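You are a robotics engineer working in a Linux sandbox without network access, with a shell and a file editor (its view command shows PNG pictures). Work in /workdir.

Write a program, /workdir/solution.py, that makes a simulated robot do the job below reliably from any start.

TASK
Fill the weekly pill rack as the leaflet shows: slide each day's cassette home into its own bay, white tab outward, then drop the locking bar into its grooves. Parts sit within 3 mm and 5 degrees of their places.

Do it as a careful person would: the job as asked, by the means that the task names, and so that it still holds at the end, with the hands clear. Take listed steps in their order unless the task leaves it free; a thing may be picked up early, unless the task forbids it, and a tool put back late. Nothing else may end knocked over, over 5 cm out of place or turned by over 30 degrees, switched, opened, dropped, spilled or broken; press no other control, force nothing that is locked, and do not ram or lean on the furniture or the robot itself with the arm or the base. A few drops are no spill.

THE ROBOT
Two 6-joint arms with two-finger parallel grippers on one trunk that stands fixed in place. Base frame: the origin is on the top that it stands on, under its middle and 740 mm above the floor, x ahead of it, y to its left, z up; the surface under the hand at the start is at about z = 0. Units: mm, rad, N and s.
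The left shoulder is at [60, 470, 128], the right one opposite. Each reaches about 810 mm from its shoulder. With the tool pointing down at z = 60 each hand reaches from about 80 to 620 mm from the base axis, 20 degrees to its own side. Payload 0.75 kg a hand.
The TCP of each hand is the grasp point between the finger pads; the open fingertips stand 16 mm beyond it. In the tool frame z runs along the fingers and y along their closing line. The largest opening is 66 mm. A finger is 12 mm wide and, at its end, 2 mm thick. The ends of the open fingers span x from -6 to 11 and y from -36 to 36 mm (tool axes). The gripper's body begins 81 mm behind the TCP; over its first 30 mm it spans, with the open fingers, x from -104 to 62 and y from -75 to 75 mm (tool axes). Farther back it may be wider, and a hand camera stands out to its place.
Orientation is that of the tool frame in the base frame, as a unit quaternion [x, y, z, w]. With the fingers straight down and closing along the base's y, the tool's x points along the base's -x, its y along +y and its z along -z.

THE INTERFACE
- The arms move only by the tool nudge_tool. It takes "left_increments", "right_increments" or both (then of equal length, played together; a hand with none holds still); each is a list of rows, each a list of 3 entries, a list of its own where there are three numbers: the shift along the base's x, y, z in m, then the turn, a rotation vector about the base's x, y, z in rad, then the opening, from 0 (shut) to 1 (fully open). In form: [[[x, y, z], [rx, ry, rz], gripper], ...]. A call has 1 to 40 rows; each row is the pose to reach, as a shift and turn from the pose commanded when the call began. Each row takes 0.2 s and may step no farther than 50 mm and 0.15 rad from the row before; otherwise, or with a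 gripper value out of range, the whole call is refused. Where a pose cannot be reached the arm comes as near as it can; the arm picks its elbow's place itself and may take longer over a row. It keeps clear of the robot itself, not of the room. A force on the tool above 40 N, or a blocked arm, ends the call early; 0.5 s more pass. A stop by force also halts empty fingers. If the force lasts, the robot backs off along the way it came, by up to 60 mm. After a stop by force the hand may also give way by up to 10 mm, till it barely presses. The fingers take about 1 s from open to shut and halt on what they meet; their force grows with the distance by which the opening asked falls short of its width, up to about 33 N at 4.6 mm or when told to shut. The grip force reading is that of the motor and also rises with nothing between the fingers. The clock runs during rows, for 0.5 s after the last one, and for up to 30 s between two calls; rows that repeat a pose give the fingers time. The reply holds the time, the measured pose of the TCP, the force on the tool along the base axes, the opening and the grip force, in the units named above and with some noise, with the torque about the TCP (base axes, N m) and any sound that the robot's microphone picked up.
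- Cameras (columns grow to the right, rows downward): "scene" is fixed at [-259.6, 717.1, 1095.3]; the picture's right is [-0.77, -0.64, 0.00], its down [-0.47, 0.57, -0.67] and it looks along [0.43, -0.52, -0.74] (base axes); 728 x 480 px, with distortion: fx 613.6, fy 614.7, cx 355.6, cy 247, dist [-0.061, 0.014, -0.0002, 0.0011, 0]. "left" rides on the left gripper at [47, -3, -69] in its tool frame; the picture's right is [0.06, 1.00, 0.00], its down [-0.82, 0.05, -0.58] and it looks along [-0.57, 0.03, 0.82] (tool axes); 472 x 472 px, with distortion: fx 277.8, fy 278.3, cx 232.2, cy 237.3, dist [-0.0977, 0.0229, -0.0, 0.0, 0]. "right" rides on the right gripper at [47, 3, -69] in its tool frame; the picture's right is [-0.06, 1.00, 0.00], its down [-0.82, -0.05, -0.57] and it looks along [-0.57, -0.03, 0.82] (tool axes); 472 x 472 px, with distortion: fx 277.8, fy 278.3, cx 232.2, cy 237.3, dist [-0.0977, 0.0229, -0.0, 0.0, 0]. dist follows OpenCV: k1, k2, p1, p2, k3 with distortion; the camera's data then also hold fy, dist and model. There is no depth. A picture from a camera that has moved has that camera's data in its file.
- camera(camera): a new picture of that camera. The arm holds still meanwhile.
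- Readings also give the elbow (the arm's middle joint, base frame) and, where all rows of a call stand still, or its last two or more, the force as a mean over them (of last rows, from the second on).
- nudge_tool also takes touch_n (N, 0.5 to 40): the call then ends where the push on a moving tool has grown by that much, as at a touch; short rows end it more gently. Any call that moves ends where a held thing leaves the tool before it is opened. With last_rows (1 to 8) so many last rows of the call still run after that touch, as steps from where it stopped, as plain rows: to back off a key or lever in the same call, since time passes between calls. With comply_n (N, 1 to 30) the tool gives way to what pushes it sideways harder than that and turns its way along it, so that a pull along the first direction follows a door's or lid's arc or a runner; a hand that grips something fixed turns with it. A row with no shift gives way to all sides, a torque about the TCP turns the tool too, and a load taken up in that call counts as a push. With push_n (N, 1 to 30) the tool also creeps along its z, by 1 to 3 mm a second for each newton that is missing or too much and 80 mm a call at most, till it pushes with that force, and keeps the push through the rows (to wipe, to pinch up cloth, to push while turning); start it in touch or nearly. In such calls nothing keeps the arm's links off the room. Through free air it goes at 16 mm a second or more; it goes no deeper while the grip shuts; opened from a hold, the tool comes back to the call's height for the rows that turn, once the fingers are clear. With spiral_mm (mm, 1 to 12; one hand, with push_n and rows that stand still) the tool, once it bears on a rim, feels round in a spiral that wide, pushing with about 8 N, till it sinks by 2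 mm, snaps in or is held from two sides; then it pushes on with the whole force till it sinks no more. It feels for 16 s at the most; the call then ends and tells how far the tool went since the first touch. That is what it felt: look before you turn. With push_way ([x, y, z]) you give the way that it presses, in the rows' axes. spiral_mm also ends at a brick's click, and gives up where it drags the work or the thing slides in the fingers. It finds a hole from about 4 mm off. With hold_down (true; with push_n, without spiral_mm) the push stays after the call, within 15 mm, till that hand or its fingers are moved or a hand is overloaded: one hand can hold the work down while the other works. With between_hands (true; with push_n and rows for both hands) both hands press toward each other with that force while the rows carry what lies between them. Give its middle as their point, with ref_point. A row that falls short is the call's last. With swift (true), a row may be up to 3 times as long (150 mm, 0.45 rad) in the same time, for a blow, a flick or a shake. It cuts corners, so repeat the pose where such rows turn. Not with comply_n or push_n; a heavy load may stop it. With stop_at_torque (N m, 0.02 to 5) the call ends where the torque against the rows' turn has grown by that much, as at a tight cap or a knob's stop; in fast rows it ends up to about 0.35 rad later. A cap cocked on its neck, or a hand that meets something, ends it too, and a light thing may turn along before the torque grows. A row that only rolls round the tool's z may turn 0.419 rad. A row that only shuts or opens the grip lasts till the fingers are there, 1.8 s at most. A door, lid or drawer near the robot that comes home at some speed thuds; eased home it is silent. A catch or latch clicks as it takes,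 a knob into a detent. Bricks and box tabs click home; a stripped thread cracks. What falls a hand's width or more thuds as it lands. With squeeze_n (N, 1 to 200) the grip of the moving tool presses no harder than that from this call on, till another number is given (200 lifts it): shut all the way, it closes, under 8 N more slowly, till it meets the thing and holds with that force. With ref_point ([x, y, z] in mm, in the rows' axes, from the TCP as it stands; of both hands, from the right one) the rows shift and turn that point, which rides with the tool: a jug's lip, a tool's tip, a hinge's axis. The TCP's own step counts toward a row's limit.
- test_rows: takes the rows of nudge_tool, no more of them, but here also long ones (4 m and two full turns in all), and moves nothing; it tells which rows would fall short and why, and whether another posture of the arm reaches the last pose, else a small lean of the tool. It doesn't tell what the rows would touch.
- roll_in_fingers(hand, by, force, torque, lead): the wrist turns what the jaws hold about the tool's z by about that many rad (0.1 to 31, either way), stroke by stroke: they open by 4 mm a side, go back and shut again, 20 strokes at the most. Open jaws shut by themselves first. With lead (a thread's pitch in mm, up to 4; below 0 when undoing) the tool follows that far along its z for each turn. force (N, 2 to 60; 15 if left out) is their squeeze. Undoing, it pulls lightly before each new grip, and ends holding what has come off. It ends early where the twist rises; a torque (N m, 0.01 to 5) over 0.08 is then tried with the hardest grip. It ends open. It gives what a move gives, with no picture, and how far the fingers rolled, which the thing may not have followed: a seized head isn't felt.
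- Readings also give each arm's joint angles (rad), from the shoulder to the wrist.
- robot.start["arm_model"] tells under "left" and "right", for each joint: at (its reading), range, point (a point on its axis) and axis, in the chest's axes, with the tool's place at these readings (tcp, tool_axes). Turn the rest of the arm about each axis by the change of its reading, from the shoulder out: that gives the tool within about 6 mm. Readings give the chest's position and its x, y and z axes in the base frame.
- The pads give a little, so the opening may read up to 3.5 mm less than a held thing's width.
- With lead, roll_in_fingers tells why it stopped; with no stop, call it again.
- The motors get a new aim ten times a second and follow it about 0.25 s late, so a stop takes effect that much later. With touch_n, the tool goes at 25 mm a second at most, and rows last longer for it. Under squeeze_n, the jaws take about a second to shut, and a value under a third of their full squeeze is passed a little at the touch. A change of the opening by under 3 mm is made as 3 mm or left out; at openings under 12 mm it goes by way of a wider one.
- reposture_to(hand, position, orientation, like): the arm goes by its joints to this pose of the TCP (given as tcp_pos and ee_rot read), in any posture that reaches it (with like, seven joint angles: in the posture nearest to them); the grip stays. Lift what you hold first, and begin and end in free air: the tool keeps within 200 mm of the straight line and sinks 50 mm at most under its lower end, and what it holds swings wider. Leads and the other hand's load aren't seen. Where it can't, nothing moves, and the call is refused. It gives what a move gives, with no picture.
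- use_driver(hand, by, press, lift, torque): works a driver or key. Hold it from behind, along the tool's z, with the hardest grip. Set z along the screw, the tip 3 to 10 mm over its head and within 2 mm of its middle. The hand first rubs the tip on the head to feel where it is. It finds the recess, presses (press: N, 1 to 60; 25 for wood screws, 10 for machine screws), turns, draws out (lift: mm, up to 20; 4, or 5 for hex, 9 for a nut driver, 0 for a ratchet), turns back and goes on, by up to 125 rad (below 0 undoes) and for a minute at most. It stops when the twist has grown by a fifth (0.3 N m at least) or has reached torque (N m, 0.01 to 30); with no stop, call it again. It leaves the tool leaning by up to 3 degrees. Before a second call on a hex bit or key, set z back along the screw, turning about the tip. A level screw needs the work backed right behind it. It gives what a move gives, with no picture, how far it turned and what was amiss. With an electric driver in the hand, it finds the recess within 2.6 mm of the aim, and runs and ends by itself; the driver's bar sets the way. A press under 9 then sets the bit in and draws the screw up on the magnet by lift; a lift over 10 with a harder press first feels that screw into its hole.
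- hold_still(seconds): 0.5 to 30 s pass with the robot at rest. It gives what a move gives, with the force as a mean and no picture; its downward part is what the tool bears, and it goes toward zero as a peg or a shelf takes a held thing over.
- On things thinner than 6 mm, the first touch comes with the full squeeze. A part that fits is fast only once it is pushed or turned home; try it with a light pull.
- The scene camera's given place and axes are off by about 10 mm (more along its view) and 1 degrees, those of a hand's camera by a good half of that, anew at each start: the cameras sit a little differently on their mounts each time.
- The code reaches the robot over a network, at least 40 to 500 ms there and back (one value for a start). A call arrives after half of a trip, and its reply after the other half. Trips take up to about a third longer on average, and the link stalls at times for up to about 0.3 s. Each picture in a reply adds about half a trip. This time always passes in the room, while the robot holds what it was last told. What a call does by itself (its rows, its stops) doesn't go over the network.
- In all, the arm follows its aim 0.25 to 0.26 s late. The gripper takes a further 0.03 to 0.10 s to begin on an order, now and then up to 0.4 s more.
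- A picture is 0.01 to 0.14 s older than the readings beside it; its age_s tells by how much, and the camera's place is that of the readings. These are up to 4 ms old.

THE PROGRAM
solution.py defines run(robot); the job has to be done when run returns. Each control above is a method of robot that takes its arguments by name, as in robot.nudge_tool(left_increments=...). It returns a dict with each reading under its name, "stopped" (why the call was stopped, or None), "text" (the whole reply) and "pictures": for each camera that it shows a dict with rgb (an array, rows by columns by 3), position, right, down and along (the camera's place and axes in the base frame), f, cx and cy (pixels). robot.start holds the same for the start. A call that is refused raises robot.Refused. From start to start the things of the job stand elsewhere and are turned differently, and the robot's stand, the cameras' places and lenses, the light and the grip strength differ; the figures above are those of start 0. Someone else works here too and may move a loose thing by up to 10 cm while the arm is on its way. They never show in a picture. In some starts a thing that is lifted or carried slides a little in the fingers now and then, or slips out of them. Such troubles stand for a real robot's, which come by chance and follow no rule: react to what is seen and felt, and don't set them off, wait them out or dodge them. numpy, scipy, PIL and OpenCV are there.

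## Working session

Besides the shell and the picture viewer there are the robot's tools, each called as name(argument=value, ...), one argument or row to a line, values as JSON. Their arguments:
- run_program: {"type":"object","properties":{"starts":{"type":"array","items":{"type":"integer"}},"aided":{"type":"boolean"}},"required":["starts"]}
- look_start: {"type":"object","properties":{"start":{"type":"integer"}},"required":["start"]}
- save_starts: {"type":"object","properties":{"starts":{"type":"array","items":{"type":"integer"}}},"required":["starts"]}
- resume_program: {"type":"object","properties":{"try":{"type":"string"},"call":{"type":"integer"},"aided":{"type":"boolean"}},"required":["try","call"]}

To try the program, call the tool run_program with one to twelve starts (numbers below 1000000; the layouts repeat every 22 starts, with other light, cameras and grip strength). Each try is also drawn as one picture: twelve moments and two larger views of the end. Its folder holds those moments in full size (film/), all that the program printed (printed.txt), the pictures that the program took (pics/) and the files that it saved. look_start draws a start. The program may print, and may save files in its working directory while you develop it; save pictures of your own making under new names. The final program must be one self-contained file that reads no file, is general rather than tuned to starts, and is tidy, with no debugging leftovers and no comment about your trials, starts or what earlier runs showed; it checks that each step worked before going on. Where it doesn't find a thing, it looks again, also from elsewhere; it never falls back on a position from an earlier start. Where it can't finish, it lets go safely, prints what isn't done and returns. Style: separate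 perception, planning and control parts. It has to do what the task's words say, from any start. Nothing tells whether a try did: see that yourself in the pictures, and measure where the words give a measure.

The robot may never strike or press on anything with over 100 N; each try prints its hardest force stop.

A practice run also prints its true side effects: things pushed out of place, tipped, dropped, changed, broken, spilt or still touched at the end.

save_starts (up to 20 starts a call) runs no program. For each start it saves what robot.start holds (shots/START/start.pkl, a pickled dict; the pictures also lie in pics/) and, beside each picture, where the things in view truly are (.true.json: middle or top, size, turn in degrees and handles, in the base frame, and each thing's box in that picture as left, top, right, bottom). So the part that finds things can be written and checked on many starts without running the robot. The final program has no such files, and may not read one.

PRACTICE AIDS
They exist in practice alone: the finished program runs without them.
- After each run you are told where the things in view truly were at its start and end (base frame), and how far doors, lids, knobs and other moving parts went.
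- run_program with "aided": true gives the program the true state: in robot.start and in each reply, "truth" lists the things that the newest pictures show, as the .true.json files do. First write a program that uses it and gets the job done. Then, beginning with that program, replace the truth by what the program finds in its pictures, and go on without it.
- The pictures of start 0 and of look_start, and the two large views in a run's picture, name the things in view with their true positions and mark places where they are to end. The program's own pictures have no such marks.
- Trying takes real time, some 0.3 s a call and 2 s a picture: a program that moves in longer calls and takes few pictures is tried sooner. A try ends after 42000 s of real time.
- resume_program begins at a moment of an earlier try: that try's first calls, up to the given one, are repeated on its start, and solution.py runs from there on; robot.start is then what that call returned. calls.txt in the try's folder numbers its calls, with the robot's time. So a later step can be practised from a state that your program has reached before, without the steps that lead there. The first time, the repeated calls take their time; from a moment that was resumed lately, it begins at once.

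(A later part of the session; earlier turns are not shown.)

```bash
cd /workdir && sed -n 1,620p solution.py | cut -c1-170
```

```text
"""Fill the weekly pill rack: seven cassettes into their bays, then the locking bar.

Parts, in this order: geometry, robot model, object models, perception, map,
planning, control, task.  Units are mm and rad.  Poses are 4 x 4 matrices; small
motions are 6-vectors (shift, rotation vector).
"""
import base64
import collections
import copy
import functools
import itertools
import zlib
from dataclasses import dataclass

import cv2
import numpy as np
from scipy.spatial.transform import Rotation

HANDS = ("right", "left")
DAYS = ("Monday", "Tuesday", "Wednesday", "Thursday", "Friday", "Saturday", "Sunday")
RACK, BAR, LEAFLET = "rack", "locking bar", "leaflet"
PARTS = (*DAYS, BAR)


class Trouble(Exception):
    """A step did not work out."""


# ======================================================================================
# Geometry
# ======================================================================================

X, Y, Z = np.eye(3)


def pose(rotation=np.eye(3), position=(0, 0, 0)):
    matrix = np.eye(4)
    matrix[:3, :3], matrix[:3, 3] = rotation, position
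    return matrix


def shift(x=0.0, y=0.0, z=0.0):
    return pose(position=(x, y, z))


def turn(axis, angle):
    """Pose turned about coordinate axis 0, 1 or 2."""
    matrix = np.eye(4)
    i, j = (axis + 1) % 3, (axis + 2) % 3
    matrix[i, i] = matrix[j, j] = np.cos(angle)
    matrix[j, i], matrix[i, j] = np.sin(angle), -np.sin(angle)
    return matrix


def flat_pose(x, y, yaw):
    return shift(x, y) @ turn(2, yaw)


def yaw_of(matrix):
    """Yaw of a thing, also of one that lies on its side."""
    return np.arctan2(matrix[1, 0] - matrix[0, 1], matrix[0, 0] + matrix[1, 1])


def footprint(matrix):
    return flat_pose(*matrix[:2, 3], yaw_of(matrix))


def inverse(matrix):
    return pose(matrix[:3, :3].T, -matrix[:3, :3].T @ matrix[:3, 3])


def apply(matrix, points):
    return np.asarray(points) @ matrix[:3, :3].T + matrix[:3, 3]


def from_motion(motion):
    return pose(Rotation.from_rotvec(motion[3:]).as_matrix(), motion[:3])


def to_motion(matrix):
    return np.r_[matrix[:3, 3], Rotation.from_matrix(matrix[:3, :3]).as_rotvec()]


def adjoint(matrix):
    """Carries small motions from a pose's own frame into its parent's."""
    rotation = matrix[:3, :3]
    lever = np.cross(matrix[:3, 3], rotation.T).T
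    return np.block([[rotation, lever], [np.zeros((3, 3)), rotation]])


def separation(first, second):
    """How far two poses are apart: distance and angle."""
    return np.linalg.norm(to_motion(inverse(first) @ second).reshape(2, 3), axis=1)


def remoteness(first, second):
    """One figure in mm for how far two poses are apart."""
    return separation(first, second) @ (1, 100)


def blend(start, end, part):
    swing = Rotation.from_matrix(end[:3, :3] @ start[:3, :3].T).as_rotvec()
    return pose(Rotation.from_rotvec(part * swing).as_matrix() @ start[:3, :3],
                start[:3, 3] + part * (end[:3, 3] - start[:3, 3]))


def spread(mm, rad):
    """Covariance of a pose that is uncertain alike in all directions."""
    return np.diag([mm] * 3 + [rad] * 3) ** 2


def carried(covariance, matrix):
    """A covariance in a pose's own frame, expressed in its parent's."""
    return adjoint(matrix) @ covariance @ adjoint(matrix).T


def box(xs, ys, zs):
    """Lower and upper corner of a box."""
    return np.sort(np.array([xs, ys, zs], float).T, axis=0)


def grown(boxes, margin):
    return np.asarray(boxes) + margin * np.array([[-1.0], [1.0]])


def box_distance(points, corners):
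    """Signed distance of points from a box."""
    gap = np.maximum(corners[..., 0, :] - points, points - corners[..., 1, :])
    return np.linalg.norm(np.maximum(gap, 0), axis=-1) + np.minimum(gap.max(-1), 0)


def box_points(corners, step):
    """A grid of points on the faces of a box."""
    axes = [np.linspace(a, b, int(np.ceil((b - a) / step)) + 1) for a, b in corners.T]
    points = np.stack(np.meshgrid(*axes), -1).reshape(-1, 3)
    return points[box_distance(points, corners) > -1e-6]


def behind_boxes(points, eye, boxes):
    """Which points are hidden from the eye by one of the boxes."""
    way = eye - points
    way[np.abs(way) < 1e-9] = 1e-9
    hidden = np.zeros(len(points), bool)
    for low, high in boxes:
        a, b = (low - points) / way, (high - points) / way
        enter, leave = np.minimum(a, b).max(1), np.maximum(a, b).min(1)
        hidden |= (leave > np.maximum(enter, 0)) & (enter < 1)
    return hidden


# ======================================================================================
# Robot model
# ======================================================================================

FULL_OPENING = 66.0
FINGERTIP = np.array([4.0, 0.0, 16.0])  # middle of the fingers' ends, in the tool frame
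PADS = np.array([4.0, 0.0, 8.0])  # the point about which a held thing can swing
# One finger's outline as its camera sees it, with y counted from the finger's pad.
FINGER_OUTLINE = np.array([[-24.6, 6.49, -50.0], [-1.0, -0.11, 14.9], [8.92, 0.27, 15.95],
                           [15.8, 17.14, -20.0]])
FINGER_ROOT = np.array([[27.5, 0.0, -43.0], [27.5, 40.0, -43.0]])
FINGERS_DOWN = pose(np.diag([-1.0, 1.0, -1.0]))


def tool_pose(position, heading, pitch=0.0):
    """Fingers down, camera looking along the heading; a positive pitch points them ahead."""
    return shift(*position) @ turn(2, heading) @ turn(1, -pitch) @ FINGERS_DOWN


def six_joints(values):
    """The readings list seven joints, of which the third is fixed."""
    return np.delete(np.array(values, float), 2, axis=0)


class Kinematics:
    """An arm as built: waist, shoulder, elbow and a wrist whose three axes meet."""

    def __init__(self, start, hand):
        model = start["arm_model"][hand]
        points, axes, angles = (six_joints(model[key]) for key in ("point", "axis", "at"))
        self.limits = six_joints(model["range"])
        self.shoulder = points[1] + start["chest position"]
        self.sign = np.sign(axes[0, 2])
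        upper = points[2] - points[1]
        self.upper = np.linalg.norm(upper)
        self.fore = np.linalg.norm(points[4] - points[2])
        self.hand = np.linalg.norm(model["tcp"] - points[4])
        self.kink = np.arctan2(upper @ np.cross(axes[1], Z), upper[2]) - angles[1]

    def chain(self, q):
        """The tool's pose, and each joint's point and axis."""
        frame = shift(*self.shoulder) @ turn(2, self.sign * q[0])
        elbow = apply(frame @ turn(1, q[1] + self.kink), self.upper * Z)
        forearm = pose(frame[:3, :3], elbow) @ turn(1, q[1] + q[2] - np.pi / 2)
        wrist = forearm @ shift(self.fore) @ turn(0, self.sign * q[3])
        hand = wrist @ turn(1, q[4]) @ turn(0, self.sign * q[5])
        points = [self.shoulder, self.shoulder, elbow] + [wrist[:3, 3]] * 3
        axes = [self.sign * Z, frame[:3, 1], frame[:3, 1], self.sign * forearm[:3, 0],
                wrist[:3, 1], self.sign * hand[:3, 0]]
        return hand @ shift(self.hand) @ turn(1, np.pi / 2), np.array(points), np.array(axes)

    def forward(self, q):
        return self.chain(q)[0]

    def backward(self, tool):
        """Joint angles, elbow up, for a tool pose, or as near to it as the arm reaches."""
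        wrist = tool[:3, 3] - self.hand * tool[:3, 2] - self.shoulder
        length, a, b = np.linalg.norm(wrist), self.upper, self.fore
        reach = np.clip(length, 100, 0.998 * (a + b))
        bearing = np.arctan2(wrist[1], wrist[0])
        lean = np.arccos(wrist[2] / length) - np.arccos((a * a + reach**2 - b * b) / (2 * a * reach))
        bend = np.arccos((reach**2 - a * a - b * b) / (2 * a * b))
        forearm = turn(2, bearing) @ turn(1, lean + bend - np.pi / 2)
        m = forearm.T @ tool @ turn(1, -np.pi / 2)
        return np.array([self.sign * bearing, lean - self.kink, bend + self.kink,
                         self.sign * np.arctan2(m[1, 0], -m[2, 0]),
                         np.arccos(np.clip(m[0, 0], -1, 1)),
                         self.sign * np.arctan2(m[0, 1], m[0, 2])])


class ArmModel:
    """Where the tool and its camera truly are at given joint readings.

    The 18 errors are the joints' zero offsets, the base's pose and the camera's mount.
    """

    ERROR_SIZES = np.array([0.02, 0.015, 0.015, 0.035, 0.04, 0.035]
                           + [3.0] * 3 + [0.007] * 3 + [4.0] * 3 + [0.009] * 3)

    def __init__(self, start, hand):
        self.built = Kinematics(start, hand)
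        tool = self.built.forward(six_joints(start[f"{hand}_joint angles"]))
        self.given_mount = inverse(tool) @ given_camera_pose(start["pictures"][hand])
        self.foot = shift(*self.built.shoulder[:2])
        self.set_errors(np.zeros(18))

    def set_errors(self, errors):
        self.errors = errors
        self.base = self.foot @ from_motion(errors[6:12]) @ inverse(self.foot)
        self.mount = self.given_mount @ from_motion(errors[12:])

    def tool(self, joints):
        return self.base @ self.built.forward(joints + self.errors[:6])

    def camera(self, joints):
        return self.tool(joints) @ self.mount

    def joints(self, tool):
        return self.built.backward(inverse(self.base) @ tool) - self.errors[:6]

    def camera_sensitivity(self, joints):
        """The camera's pose, and how it moves in its own frame with each error."""
        tool, points, axes = self.built.chain(joints + self.errors[:6])
        into_camera = adjoint(inverse(tool @ self.mount))
        by_joint = into_camera @ np.c_[np.cross(points, axes), axes].T
        return (self.base @ tool @ self.mount,
                np.c_[by_joint, into_camera @ adjoint(self.foot), np.eye(6)])


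def given_camera_pose(picture):
    axes = np.c_[picture["right"], picture["down"], picture["along"]]
    return pose(Rotation.from_matrix(axes).as_matrix(), picture["position"])


# ======================================================================================
# Object models
#
# Every thing has its origin on the table under its middle.  In the rack, y runs into
# the bays and x from Monday to Sunday; in a cassette, y runs from the tab to the nose.
# ======================================================================================

BAY_PITCH, RACK_TOP, FLOOR, CEILING = 32.0, 32.0, 6.0, 29.4
FLOOR_EDGE = 5.0  # the height at which the floor's rounded edge shows
APRON_EDGE, MOUTH, RACK_BACK = -65.8, -42.1, 65.5
RACK_HALF, COVER_HALF = 124.5, 113.2
POST_INSIDE, POST_FRONT, POST_BACK, POST_TOP = 114.0, -64.4, -45.6, 31.3
GROOVE, GROOVE_HALF, GROOVE_END = -55.0, 5.4, 122.0

CASSETTE_HALF, CASSETTE_TOP, RIM = 14.1, 22.0, 1.9
TAB_END, TAIL, LABEL_END, NOSE = -55.0, -47.8, -30.4, 55.0
TAB_HALF, TAB_LOW, TAB_TOP = 9.0, 2.0, 5.5
HOME = 8.0  # a cassette's origin along the bay when it is pushed home
HUES = dict(zip(DAYS, np.radians([2, 26, 48, 123, 180, 224, 273])))

BAR_HALF, ROD_HALF, ROD_TOP = 121.0, 5.1, 11.3
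SIGN_HALF, SIGN_THICK, SIGN_LOW, SIGN_TOP = 23.6, 4.1, 28.7, 43.3

LEAFLET_HALF, LEAFLET_TOP, LEAFLET_FRONT, LEAFLET_LEAN = 210.0, 265.0, -98.0, np.radians(30)

# What is printed on the rack's cover and on the leaflet: packed bits, column by column.
COVER_BITS = (
    "eNrtncGO3DYShqnlwvIhsK4+GKYfYY5ewDDH2BeZRQ57ncCXAdJoajDA5rivpIYPe9xHiIw8QBTksDoI0kpti+K4q0jV"
    "H7vtCVSHHGx/aYksVhWripRSm2yyySabbLLJPXHDMDQbdl8yDFMOw7Bfy4cawcxQQiPSIz9WYM/oBoTSQ4sNSIVgtsdU"
    "pD2nZoG/Br5bgY0kOG/KQlqCrhs1dOp8620clPqMtgTENILZP7nHweZtk68rL8DFDVk8By23bIBMkB4g352Pqgz5gAEx"
    "eKZVyFDaWlkEK1UBLFM3jgqA7cc5aM6G7UZFAbAOw9oN+0wYOAE7GDujTlps4YDL1GBGATRBoMEDzStozEHXAToq1C1m"
    "WIS9ySabbLLJJptssskmm9Cbh0m682D5B6zfsAeJiaf7+Du5GDsCut+wDUti3Xkw/RUw8cLR/UPAjjmuQlrfzVZhj0+x"
    "Uh3zeNH/d3eKVeN/bRwzpyp7rPTFC/NU28QxpRbPqxkKm/LKp8VFFyQfKVvverLiHWAFhdlxTKgsng1+jHARduiygcB0"
    "8GNEtd8cPU55OnzBjxF11eKIEaNeLn/fcQ6Oxyyd0dWMMw2wllQB+il0Oc8EnQce6Aq08RitQZYcKT/djslVG/KdfR+O"
    "69lYgfobk8AUXVzXKv6QjN/IVHxIOFkmoJTYpvh0pzBhuWDWEiWLyIoyWCLVWipou3KCtwtmOYfrDBCWY11pYDObOsW4"
    "rVHeRH+Nw0wXfTcuMg/btRyLnfz5TRGdNw679jpJagmH1fMKOP6Leu27VVmwAnolxgrSHuoUZknDxmGXAVZzSldfffpH"
    "V4sPkKj/de6HvxJgNmXME4GPDCu6U6OyZmnWHqsxQwItbYs1CltREddPQCFqLlu84SDxHXYoozEXO3HxCI91VGEoIcDK"
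    "IE5aj2VlNFZe5QPAdk4MW1/azu9N1dPV0w2NwlOs0/rldV4C2EXtpzsTxE4Xiw+QNBa8WDBJZPjCG3ORRi6YqEXj4koH"
    "nkwyAQqIJ43/CSOJCwv/EyIs95jtlMCce0dj66mXR+4DSlUgvbv3w7a1gnf3Cfq2fCpE1u7ljZUM845Khv3wK4RdvSsh"
    "7ABh1YzJ5q16U3otgbBSolyXM2YryQq4ejdPYKucAAuNgmC99YgtOTY6Ijvh68BOAs5HY/12jA9wx31A5KXpiOvD9uF0"
    "iL9bDHTNYg2/XafzIiwWHz4GC1J/IkxjmPoimMOwD+ra8GFo3vNOMIJZdrkZaiTLqHIxu6a/uiUu6di1UbPKxcclllgB"
    "3nezqzuLhkeGw4qoaWJNkIuuessYPB3fMNmGNq+Gfohn87NUdDszPSAvXsfjkpzW4ysXj0ssPb6Xb8toXOLoAanex50w"
    "MytpLO67OYxWrMMB+rU3B+jdvr+LTwAzku4uOW+kKipIS557ngkwEnmU6dyNYAX4v25oLIuvtwmrmPUbs9jNdIKA3phE"
    "bMk4jJZzOpFBGSftNWuceI87atar9VY5WLARHwdlzgr0FPq5MHfWSOHbwixde1yFDWLM0ZhjotcEZn6L5y0ZbJ06iDGL"
    "YQbppPpg2ipkfaSibXYVYxiUzhtNVHVWbL1dC7OhFDZqwc+//rfkd1S0E2b2b2YVdvoXOYbd91UIVmCYEWBLhp68TIXd"
    "LZbLMl0/AV5/mYDeJeZNdmzfhlglX9JOlsF4FGCIIcFK8uYsFxlk5TkxzMoZ7JoR8A4V06qvIgV2Tck3fJOBnwDZUVub"
    "zGCkI4UKWqYoBqxTW/WSysrssJ3qckkZoZ63tJ2W1Ls9thNg3fxCO7WTlBHmd5NhXh4KJqlRZSWC5bP+jvOWA9Pt1F5w"
    "2t9jtpRseJu8WrD1680Xd03pIKOAYUUJ1efz0gnM67NgUAXOJ9igOIHhcpjr/uEdhNUY5hONMvFlO6GcF3sPYX/7H/Rj"
    "LtVwQF+0tbQAMP5tIHuavP4yAX1GY9fxh+Ew9RmwWo5ZHCMmYGpMIppxgrMXmrJcR6SNBr1UBuPovE6xvYlnMGjsosnj"
    "sT2DLV1IYf9ZCgvaiegMBoNdhli9GkslPtZgzeohudJxTJHT/bIt0tipcpkwHM85rDndoaQw8golHWKGwRJhDnnIZx/v"
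    "FzJMNsWp6KVGnMFLdIJwGYypVEno6uNEBsP0mvrz14kMBr1lunSJDAa9Qbt8uwxJv347WL1fJqBZv/msDtBWt0qGPmTL"
    "4iEdMVGm/E3yIUn5/hbz3Vh8AWaun6tvS+L3tlquHhBPoXLVh0RChKt15PGECIcV8YQIh5l4QoTD7JDHdlrckNg62sPG"
    "FWRGpY1mNnL6FVLNnxk9YH3CdTBYl2qAJh8ya2FMtdGHrNaHaqH5rREsp09JTthNdDl2HLaL6nKPYPQCSWF6aIZS/m7F"
    "ULlKPpJmIJspUtgYolMLJKUltlV5vTbCuxc5kWW7xAoYxyOr5ettCjRq+ere8w4wZkteckNFWq6kW6Q3aEknTFvlt3ep"
    "1BKp4skoiPY4yXwJ49+SGQzam84Ye40E7btnLJel4uZ8iexSy4vf/bPUgtDG50vsUBsB1i9Bqln/dq4LsPVv1y5P20IH"
    "NH6CsH3WItfB7lWbQznzG1HRosOwfsZeZhKsRbCb+Vj4KxHmkwPPRVgQ2b9CsEK9Qg7W5JWk+uCTOnnTGwGmy2Xrul4n"
    "753aWo/tTGDr1y9T28dTf9y4twG23pb4lBjYp+CwmrDD2vlle1uvUHvZFnJ+oRvZBrpPBBi0/Ij1KfwDK5FcYjmFKgOx"
    "8g/92mjBGgDLS8lNVZfzSBZlIZiL5fhVKfpWjF/dpUGOX9nSSrBrH8ZC/cUOw/bK/RvAdmrAPp0wiHy3x/rsi2O+C2mX"
    "dRJvOnucToap+K/liXZYFNM8RmXNPNZqCVYuWL0em13+Pm9zATaXSJxpivVYsA9oqFhZM1gfYOTqHoOcU8w/2LhZobcP"
    "479wMeWEsGKontBKG8XY/RuJed+dcYpHYss9DxcSLH1JColdFxBWawhLe1MGg35NgZg656/5yHx0+d16bDerfVEyR0Bp"
    "LZlDXcNFCimMiRRI7OmTlMuPTwCIsS4/r7iTUh9d/s8klikKe7z47p8EkcJryOX7SqbMd4OYr2S2mQQrDx7rRFiJYP5w"
    "pSzAONyWUZev6VsT/367wuUTl2DeYZjXSZHL91rqilbg8pf1Rrv8NViFYDWCsS7fdNkQdfmG22LHXf4TANMDv6F3K/ZI"
    "X9RRfTGsOSv2Rd6Nuy4rgXE72iL+blzfnEkoF5OwcglVZnZAQxNLL3E1ex3HuJr9dP62jw0k0xc0jhSAjYFLFsPe92Sp"
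    "fxypWP7FlV1Bbo1+i6YSp0MMpHmtohhziGG0TNG2y52iPU7PXQQwW6CW3Al3k5mXYw1zs0wCq+KfdOawkjS8wa1S5JA8"
    "SuZLJKdIfFy9p6c7lS8ZMewTob0FMFtip39k2Lw1MqXoZJO/SrUUJfb1gkmOws0ToEWnEcKriwXjH2zXJW1ryBQ/FHmG"
    "Yfc83nrlCusw2fpR/f1fgZ6txw7viLzQio3YvKPKRDeplm8C3y2obb0JfPcgx+wgKvcd/AqS1CQvfoEwN2BYH2Kr380P"
    "+mjtivUT4BWj//Q21nWygz/crAG7ciNaOL5KK8P8qeSpJLlet8Az0DdPIOxKQ1iY1swqDKshTGOYqL1hWXkCy+VHUma5"
    "rh9BlutCYZZLQUbhPlZ/NuwR9pCJJq/pMyzUBFiytdgniHtGS5yierGD5iXacg2jIhCvPF/KxViu8Qmpawx9hMeYIA7T"
    "cWzcKVpKxbNPtewTrItjnB1tlftPJ8amJMstgE1pj44fEh7rKaxYge1iIfYliVXjb+0jITbdpsBgYRaAUsmiyqIY03Ga"
    "wpjszIi1QHaGw+atEZOdyStNYT67xbSBMZg/t8RkZ/J6xDpi2D8uMvs7ae/yelTmU6zyd0XcdobBssgK4LIzTdHoaHaG"
    "rOXr1tSxj5YxqQjdu7qQZ2emG/tiWEtj0xeziBuZXryKY9MFlESKwl8AymNlfqoGQY2KHJJp+RNnbKtfEpjpozuqHZOd"
    "oeNuX9qSZWduD0t2RtB4fLj1zlYSX7y7hbIz/7yDsjPuLwG2Pop5vfgC0uAxVyV9p+LZmXSmjczOpL8raGljLchihViN"
    "YdCnPzR0i9BkFKCLNS32lMVZnxK8/0lhNzKpDrulqisG5DKuDvu0TDt9JQPBCgzTZ8XyMw5Jp6AJ6LAF3llIubDrvjL0"
    "ElLoGXPoGUcT1GOLG3lG0LyCXw6EbzvGHBX2ram8wTDoGTfZZJNNNtlkk0022eQhySMMey491Ptxa8S3JMeELtuld1R0"
    "2S6NGQDLBoXshLMOwqb6G5CdmbA7AGuUywCMqb+lNmIw1p0Ty86LtQ8A0wima90gWKObDMHyRiMLp2iAXqisM9GKGGtL"
    "hhr4hC9TSEsbPLKQlrbKZCEt7QMGKNVisF6q/Ct9T2KTPygGyxnCWVQk11hg6WgDf8kGGROHpdqHJoOCpxLpDp9OxxRQ"
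    "8IRkeyf7D/mA1P2TXPCEYkqO5dPgdxv20DANYs1ZdRJbOMdl2p7LKEz3exgEq0RHZ7x57fIzfu/IYD6gwDxOjrnFbIAa"
    "B5TDvhVZYJHhJptssskmm/yp5P+/PRt+")
LEAFLET_BITS = (
    "eNrVlrFu2zAQho+hYXkwLI8GKkRBn0Cjh8LW0KEP0UGP4K0Bmsacig4dOnbow3AoijyGhj6AuqWFkZRHURTvzi2cIENL"
    "wLJFfySPd/8dCfAvtHL8eei/VBe+DZR2EaC+89p9sjbgGT60e1O3SOPbDh84ZAnhocliiq6N4y5Iz8Z9zkhPZjjkTWGQ"
    "FftaPMAHfo3wEydfAVyN/+Km3RZ1F3vOGvSJ8daG9hxgrh00znTmjK63Jl3HQTN9yxZXhkK4frIWttpBb0nP3kEZ3UPj"
    "oB2w5SoKOZs0NBzaLSTUch9VwqFToF4vAJqC2tTBVFkeYAa54E4Y9ALArkiPtvB69O1uiHqEciOCWp0c/r1MCrF9ptMn"
    "bhPRk3ikT735qIm2T1q9ux6SNgfVoIjPMTnzdvCRFzFmyj2EVIxyyDux5L3oyaUb7k7wlbrjsePQ3oI6UKl8B9hSFUxq"
    "0BSClwKaWuAZ5cZsqBzczvUNOo5oAr1TjvXJZSEmv+qW0SY30zsKhWKhOjLTLvWs310WEiKZ6UcfuqG5LMw/ktqDIjhY"
    "Mq520I1QykGIvfwgYvATuMfLT9TjBwE13gtsOf0LWDHCyRiU3cqsElYeg8jBsEyFufaRM4kw+wJQpdCsH+wMYsJ0u+Pq"
    "ndSKq/erUG9RM2GiBkt2vLwxEVLffMG2UZgX/boIBGHmGFFne/k+urca5HE1QOiADJPenTRJDDqscM9sPnouB9TflzRb"
    "u5k/jpKUzhByeZdUtlVSOGMd4U3LMjoH4BmGB8i1OHGnsojVtSh0EmpsaqG3Yi7MuQAOHblTxNJQpXnnXZ3xe0GawcEr"
    "mzHNw3Gi23hW6s8Bmo7DLHfj1F+HmBs30Y1xrn5ER89ONk7JK03xt1OCQEZAcwGFseHq5N9WxyFlxHLr4UApgCfnCK2G"
    "8JCCxmbSD94d7R4N77doUsN9+N1FbYDwRguv/IW16DeWI+QyZWvivJejNUVqo01tWj4mLH+EWgEt5DVAQudypkZA6gn0"
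    "RKQRIGUeB60FpOVy1eOgjEOqbTiUZHCA9CnQkZly6ae1dGYroFxCBwFlaS2QlXoja3d7QoD/2/Ybf+XVGA==")


def bay_x(day):
    return (DAYS.index(day) - 3) * BAY_PITCH


class Pattern:
    """A flat image on a thing, centred on the origin of `frame`, with rows along its y."""

    def __init__(self, frame, width, height, step):
        self.frame, self.step = frame, step
        self.half = np.array([width, height]) / 2
        self.x, self.y = np.meshgrid(*(np.arange(step / 2 - h, h, step) for h in self.half))
        self.image = np.zeros(self.x.shape, np.float32)

    def unpack(self, text):
        bits = np.unpackbits(np.frombuffer(zlib.decompress(base64.b64decode(text)), np.uint8))
        self.image[:] = bits[:self.image.size].reshape(self.image.T.shape).T

    def coarse(self, step):
        size = tuple(np.round(2 * self.half / step).astype(int))
        return cv2.GaussianBlur(cv2.resize(self.image, size, interpolation=cv2.INTER_AREA),
                                (0, 0), 1.0)


def rolled(name, roll, tilt=0.0):
    """A part rolled about its length and tilted, both about the middle of its body."""
    length, across, middle = (0, 1, Z * ROD_TOP / 2) if name == BAR else (
        1, 0, (Y * (TAIL + NOSE) + Z * CASSETTE_TOP) / 2)
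    return shift(*middle) @ turn(across, tilt) @ turn(length, roll) @ shift(*-middle)


def cover_print():
    """How dark the ink is on the rack's cover, from 0 to 1."""
    ink = Pattern(shift(0, 12, RACK_TOP), 228, 110, 0.25)
    ink.unpack(COVER_BITS)
    ink.image[ink.y > -12] *= 0.75
    lines = (np.abs(ink.x % BAY_PITCH - BAY_PITCH / 2) < 0.25) & (np.abs(ink.x) < 100)
    ink.image[lines & (np.abs(ink.y + 38.1) < 13.5)] = 0.36
    ink.image = cv2.GaussianBlur(ink.image, (0, 0), 0.8)
    return ink


def leaflet_print():
    face = shift(0, LEAFLET_FRONT, 6) @ turn(0, np.pi / 2 - LEAFLET_LEAN) @ shift(0, 148)
    ink = Pattern(face, 2 * LEAFLET_HALF, 296, 2.0)
    ink.unpack(LEAFLET_BITS)
    for x in (-200, -100, 0, 100, 200):
        ink.image[(np.abs(ink.x - x) < 1.5) & (ink.y > -53) & (ink.y < 121)] += 0.2
    for y in (-140, -54, 34, 120):
        ink.image[(np.abs(ink.y - y) < 1.5) & (np.abs(ink.x) < 201)] += 0.2
    return ink


def strip_pattern(frame, width, height, border):
    """A plain rectangle on empty ground."""
    strip = Pattern(frame, width + 2 * border, height + 2 * border, 1.0)
    strip.image[(np.abs(strip.x) < width / 2) & (np.abs(strip.y) < height / 2)] = 1
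    return strip


def lid_pattern():
    """The coloured parts of a cassette's top."""
    middle = (TAIL + NOSE) / 2
    lid = strip_pattern(shift(0, middle, CASSETTE_TOP), 2 * CASSETTE_HALF, NOSE - TAIL, 6)
    along = lid.y + middle
    lid.image[(np.abs(lid.x) < CASSETTE_HALF - RIM) & (along > LABEL_END) & (along < NOSE - RIM)] = 0
    return lid


class Shape:
    """A thing's solid boxes, and sample points on the edges that show in pictures."""

    def __init__(self, pattern=None, printed=False):
        self.pattern, self.printed = pattern, printed
        self.boxes = np.zeros((0, 2, 3))
        self.points, self.along, self.rising = np.zeros((3, 0, 3))
        self.faces = np.zeros((0, 2, 3))

    def add_box(self, corners):
        self.boxes = np.r_[self.boxes, [corners]]

    def bounds(self):
        return np.array([self.boxes[:, 0].min(0), self.boxes[:, 1].max(0)])

    def skin(self):
        return np.concatenate([box_points(corners, 12) for corners in self.boxes])

    def marks(self):
        """Points on what the thing is told by: its edges and its print."""
        if not self.printed:
            return self.points
        ink = self.pattern
        spots = np.dstack([ink.x, ink.y, 0 * ink.x])[ink.image > 0.5]
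        return np.r_[self.points, apply(ink.frame, spots[::len(spots) // 400])]

    def add_edge(self, start, end, rising, faces=np.zeros((2, 3)), step=3.0):
        """`rising` points to the side with the higher picture value (zero if unknown).

        An edge with two face normals counts only while it lies on the silhouette.
        """
        start, end = np.array(start, float), np.array(end, float)
        length = np.linalg.norm(end - start)
        count = max(2, int(length / (step if length > 40 else step / 2)))
        inset = min(1.5 / length, 0.25)
        parts = np.linspace(inset, 1 - inset, count)[:, None]
        self.points = np.r_[self.points, start + parts * (end - start)]
        self.along = np.r_[self.along, [(end - start) / length] * count]
        self.rising = np.r_[self.rising, [rising] * count]
        self.faces = np.r_[self.faces, [faces] * count]

    def add_silhouette(self, corners, outward):
        """A box with its outline; `outward` is +1 if it is darker than what is around it."""
        self.add_box(corners)
        for axis, sides in itertools.product(range(3), itertools.product((0, 1), repeat=2)):
            ends, faces = corners.copy(), np.zeros((2, 3))
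            for k, (other, side) in enumerate(zip(((axis + 1) % 3, (axis + 2) % 3), sides)):
                ends[:, other], faces[k, other] = corners[side, other], 2 * side - 1
            self.add_edge(*ends, outward * faces.sum(0), faces)

    def add_frame(self, corners, outward):
        """A flat rectangle on a face, given as a box without thickness."""
        flat = [k for k in range(3) if corners[1, k] > corners[0, k]]
        for axis, side in itertools.product(flat, (0, 1)):
            ends = corners.copy()
            ends[:, axis] = corners[side, axis]
            self.add_edge(*ends, outward * (2 * side - 1) * np.eye(3)[axis])


def rack_shape():
    shape = Shape(cover_print(), printed=True)
    w, c = RACK_HALF, COVER_HALF
    shape.add_box(box((-w, w), (APRON_EDGE, RACK_BACK), (0, FLOOR_EDGE)))
    shape.add_box(box((-c, c), (MOUTH, RACK_BACK), (CEILING, RACK_TOP)))
    shape.add_box(box((-c, c), (RACK_BACK - 2, RACK_BACK), (FLOOR, RACK_TOP)))
    shape.add_edge((-c, RACK_BACK, RACK_TOP), (c, RACK_BACK, RACK_TOP), -Y)
    shape.add_edge((-c, MOUTH, CEILING), (c, MOUTH, CEILING), Z)
    shape.add_edge((-w, APRON_EDGE, FLOOR_EDGE), (w, APRON_EDGE, FLOOR_EDGE), Y + Z)
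    for x in (np.arange(8) - 3.5) * BAY_PITCH:
        shape.add_box(box((x - 0.9, x + 0.9), (MOUTH, RACK_BACK), (FLOOR, CEILING)))
        for s in (-1, 1):
            if abs(x + s) < c - 1:
                face = x + 0.9 * s
                shape.add_edge((face, MOUTH, FLOOR + 5), (face, MOUTH, CEILING - 1), -s * X)
    for s in (-1, 1):
        shape.add_edge((s * c, MOUTH, RACK_TOP), (s * c, RACK_BACK, RACK_TOP), -s * X)
        shape.add_edge((s * w, POST_BACK, FLOOR_EDGE), (s * w, RACK_BACK, FLOOR_EDGE), -s * X)
        add_post(shape, s)
    return shape


def add_post(shape, s):
    """The grey post on side s with its groove for the bar."""
    inner, outer, end = s * POST_INSIDE, s * RACK_HALF, s * GROOVE_END
    front, back = GROOVE - GROOVE_HALF, GROOVE + GROOVE_HALF
    height = (FLOOR, POST_TOP)
    shape.add_box(box((inner, outer), (POST_FRONT, front), height))
    shape.add_box(box((inner, outer), (back, POST_BACK), height))
    shape.add_box(box((end, outer), (POST_FRONT, POST_BACK), height))
    for x, y, rising in ((inner, POST_FRONT, -s * X), (outer, POST_FRONT, s * X),
                         (inner, POST_BACK, -s * X)):
        shape.add_edge((x, y, FLOOR), (x, y, POST_TOP), rising)
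    shape.add_edge((inner, POST_FRONT, FLOOR_EDGE), (outer, POST_FRONT, FLOOR_EDGE), -Y)
    shape.add_edge((inner, POST_BACK, POST_TOP), (outer, POST_BACK, POST_TOP), Y)
    shape.add_edge((outer, POST_FRONT, POST_TOP), (outer, POST_BACK, POST_TOP), s * X)


def cassette_shape():
    """Its edges are those of the coloured body, seen in the day's colour."""
    h = CASSETTE_HALF
    shape = Shape(strip_pattern(shift(0, (TAIL + NOSE) / 2, CASSETTE_TOP / 2), 34, 106, 10))
    shape.add_silhouette(box((-h, h), (TAIL, NOSE), (0, CASSETTE_TOP)), -1)
    shape.add_frame(box((RIM - h, h - RIM), (LABEL_END, NOSE - RIM), [CASSETTE_TOP] * 2), 1)
    shape.add_box(box((-TAB_HALF, TAB_HALF), (TAB_END, TAIL), (TAB_LOW, TAB_TOP)))
    shape.add_edge((-TAB_HALF, TAIL, TAB_TOP), (TAB_HALF, TAIL, TAB_TOP), Z)
    return shape


def bar_shape():
    """A rod that bears a sign on two legs; the sign has a white label on both faces."""
    shape = Shape(strip_pattern(shift(0, 0, ROD_TOP / 2), 2 * BAR_HALF, 13, 14))
    shape.add_silhouette(box((-BAR_HALF, BAR_HALF), (-ROD_HALF, ROD_HALF), (0.6, ROD_TOP)), 1)
    shape.add_silhouette(box((-SIGN_HALF, SIGN_HALF), (-SIGN_THICK, SIGN_THICK),
                             (SIGN_LOW, SIGN_TOP)), 1)
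    for s in (-1, 1):
        shape.add_silhouette(box((s * 14.7, s * 17.6), (-3.5, 3.5), (ROD_TOP, SIGN_LOW)), 1)
        shape.add_frame(box((-21.2, 21.2), [s * SIGN_THICK] * 2, (29.2, 41.7)), -1)
    return shape


def leaflet_shape():
    """The sheet on its stand, as a flight of steps."""
    shape = Shape(leaflet_print(), printed=True)
    for low in np.arange(0, LEAFLET_TOP, 19):
        front = LEAFLET_FRONT + low * np.tan(LEAFLET_LEAN)
        shape.add_box(box((-LEAFLET_HALF, LEAFLET_HALF), (front, -LEAFLET_FRONT), (low, low + 19)))
    return shape


def finger_outline(opening, side):
    return (FINGER_OUTLINE + (0, opening / 2, 0)) * (1, side, 1)


def finger_shape(opening):
    shape = Shape()
    for side in (-1, 1):
        root, far, near, flank = finger_outline(opening, side)
        shape.add_edge(root, far, -side * Y, step=2.0)
        shape.add_edge(far, near, -side * Y, step=2.0)
        shape.add_edge(near, flank, X + Z, step=2.0)
    return shape


CASSETTE_LID = lid_pattern()
SHAPES = {RACK: rack_shape(), LEAFLET: leaflet_shape(), BAR: bar_shape(),
          **dict.fromkeys(DAYS, cassette_shape())}


# ======================================================================================
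# Perception: fitting a shape to a picture of a hand camera
# ======================================================================================

GLARE = 0.3  # pixels


def sample(image, pixels):
    if pixels.size == 0:
        return np.zeros(pixels.shape[:-1], image.dtype)
    pixels = pixels.astype(np.float32)
    return cv2.remap(image, pixels[..., 0], pixels[..., 1], cv2.INTER_LINEAR,
                     borderMode=cv2.BORDER_REPLICATE)


def square(size):
    return np.ones((size, size), np.uint8)


class Lens:
    def __init__(self, picture):
        self.size = np.array(picture["rgb"].shape[1::-1])
        self.focal = np.array([picture["f"], picture.get("fy", picture["f"])])
        self.centre = np.array([picture["cx"], picture["cy"]])
        self.k1, self.k2 = picture.get("dist", (0.0, 0.0))[:2]
        self.rays, self.fine_rays = self._ray_grid(1), self._ray_grid(2)
        self.widest = (self.rays[..., :2] ** 2).sum(-1).max()
        self.pinhole = np.c_[self.focal[0] * X, self.focal[1] * Y, np.r_[self.centre + 30, 1]]
        cells = np.dstack([*np.meshgrid(*map(np.arange, self.size + 60)), np.ones(self.size + 60)])
        self.bent = self.project(cells @ np.linalg.inv(self.pinhole).T).astype(np.float32)

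    def _stretch(self, radius2):
        return 1 + self.k1 * radius2 + self.k2 * radius2**2

    def _ray_grid(self, fineness):
        axes = [(np.arange(n * fineness) + 0.5) / fineness - 0.5 for n in self.size]
        seen = (np.stack(np.meshgrid(*axes), -1) - self.centre) / self.focal
        ray = seen
        for _ in range(10):
            ray = seen / self._stretch((ray**2).sum(-1, keepdims=True))
        return np.dstack([ray, np.ones(ray.shape[:2])]).astype(np.float32)

    def project(self, points):
        """Pixels of points in the camera's frame; those behind it land far outside."""
```

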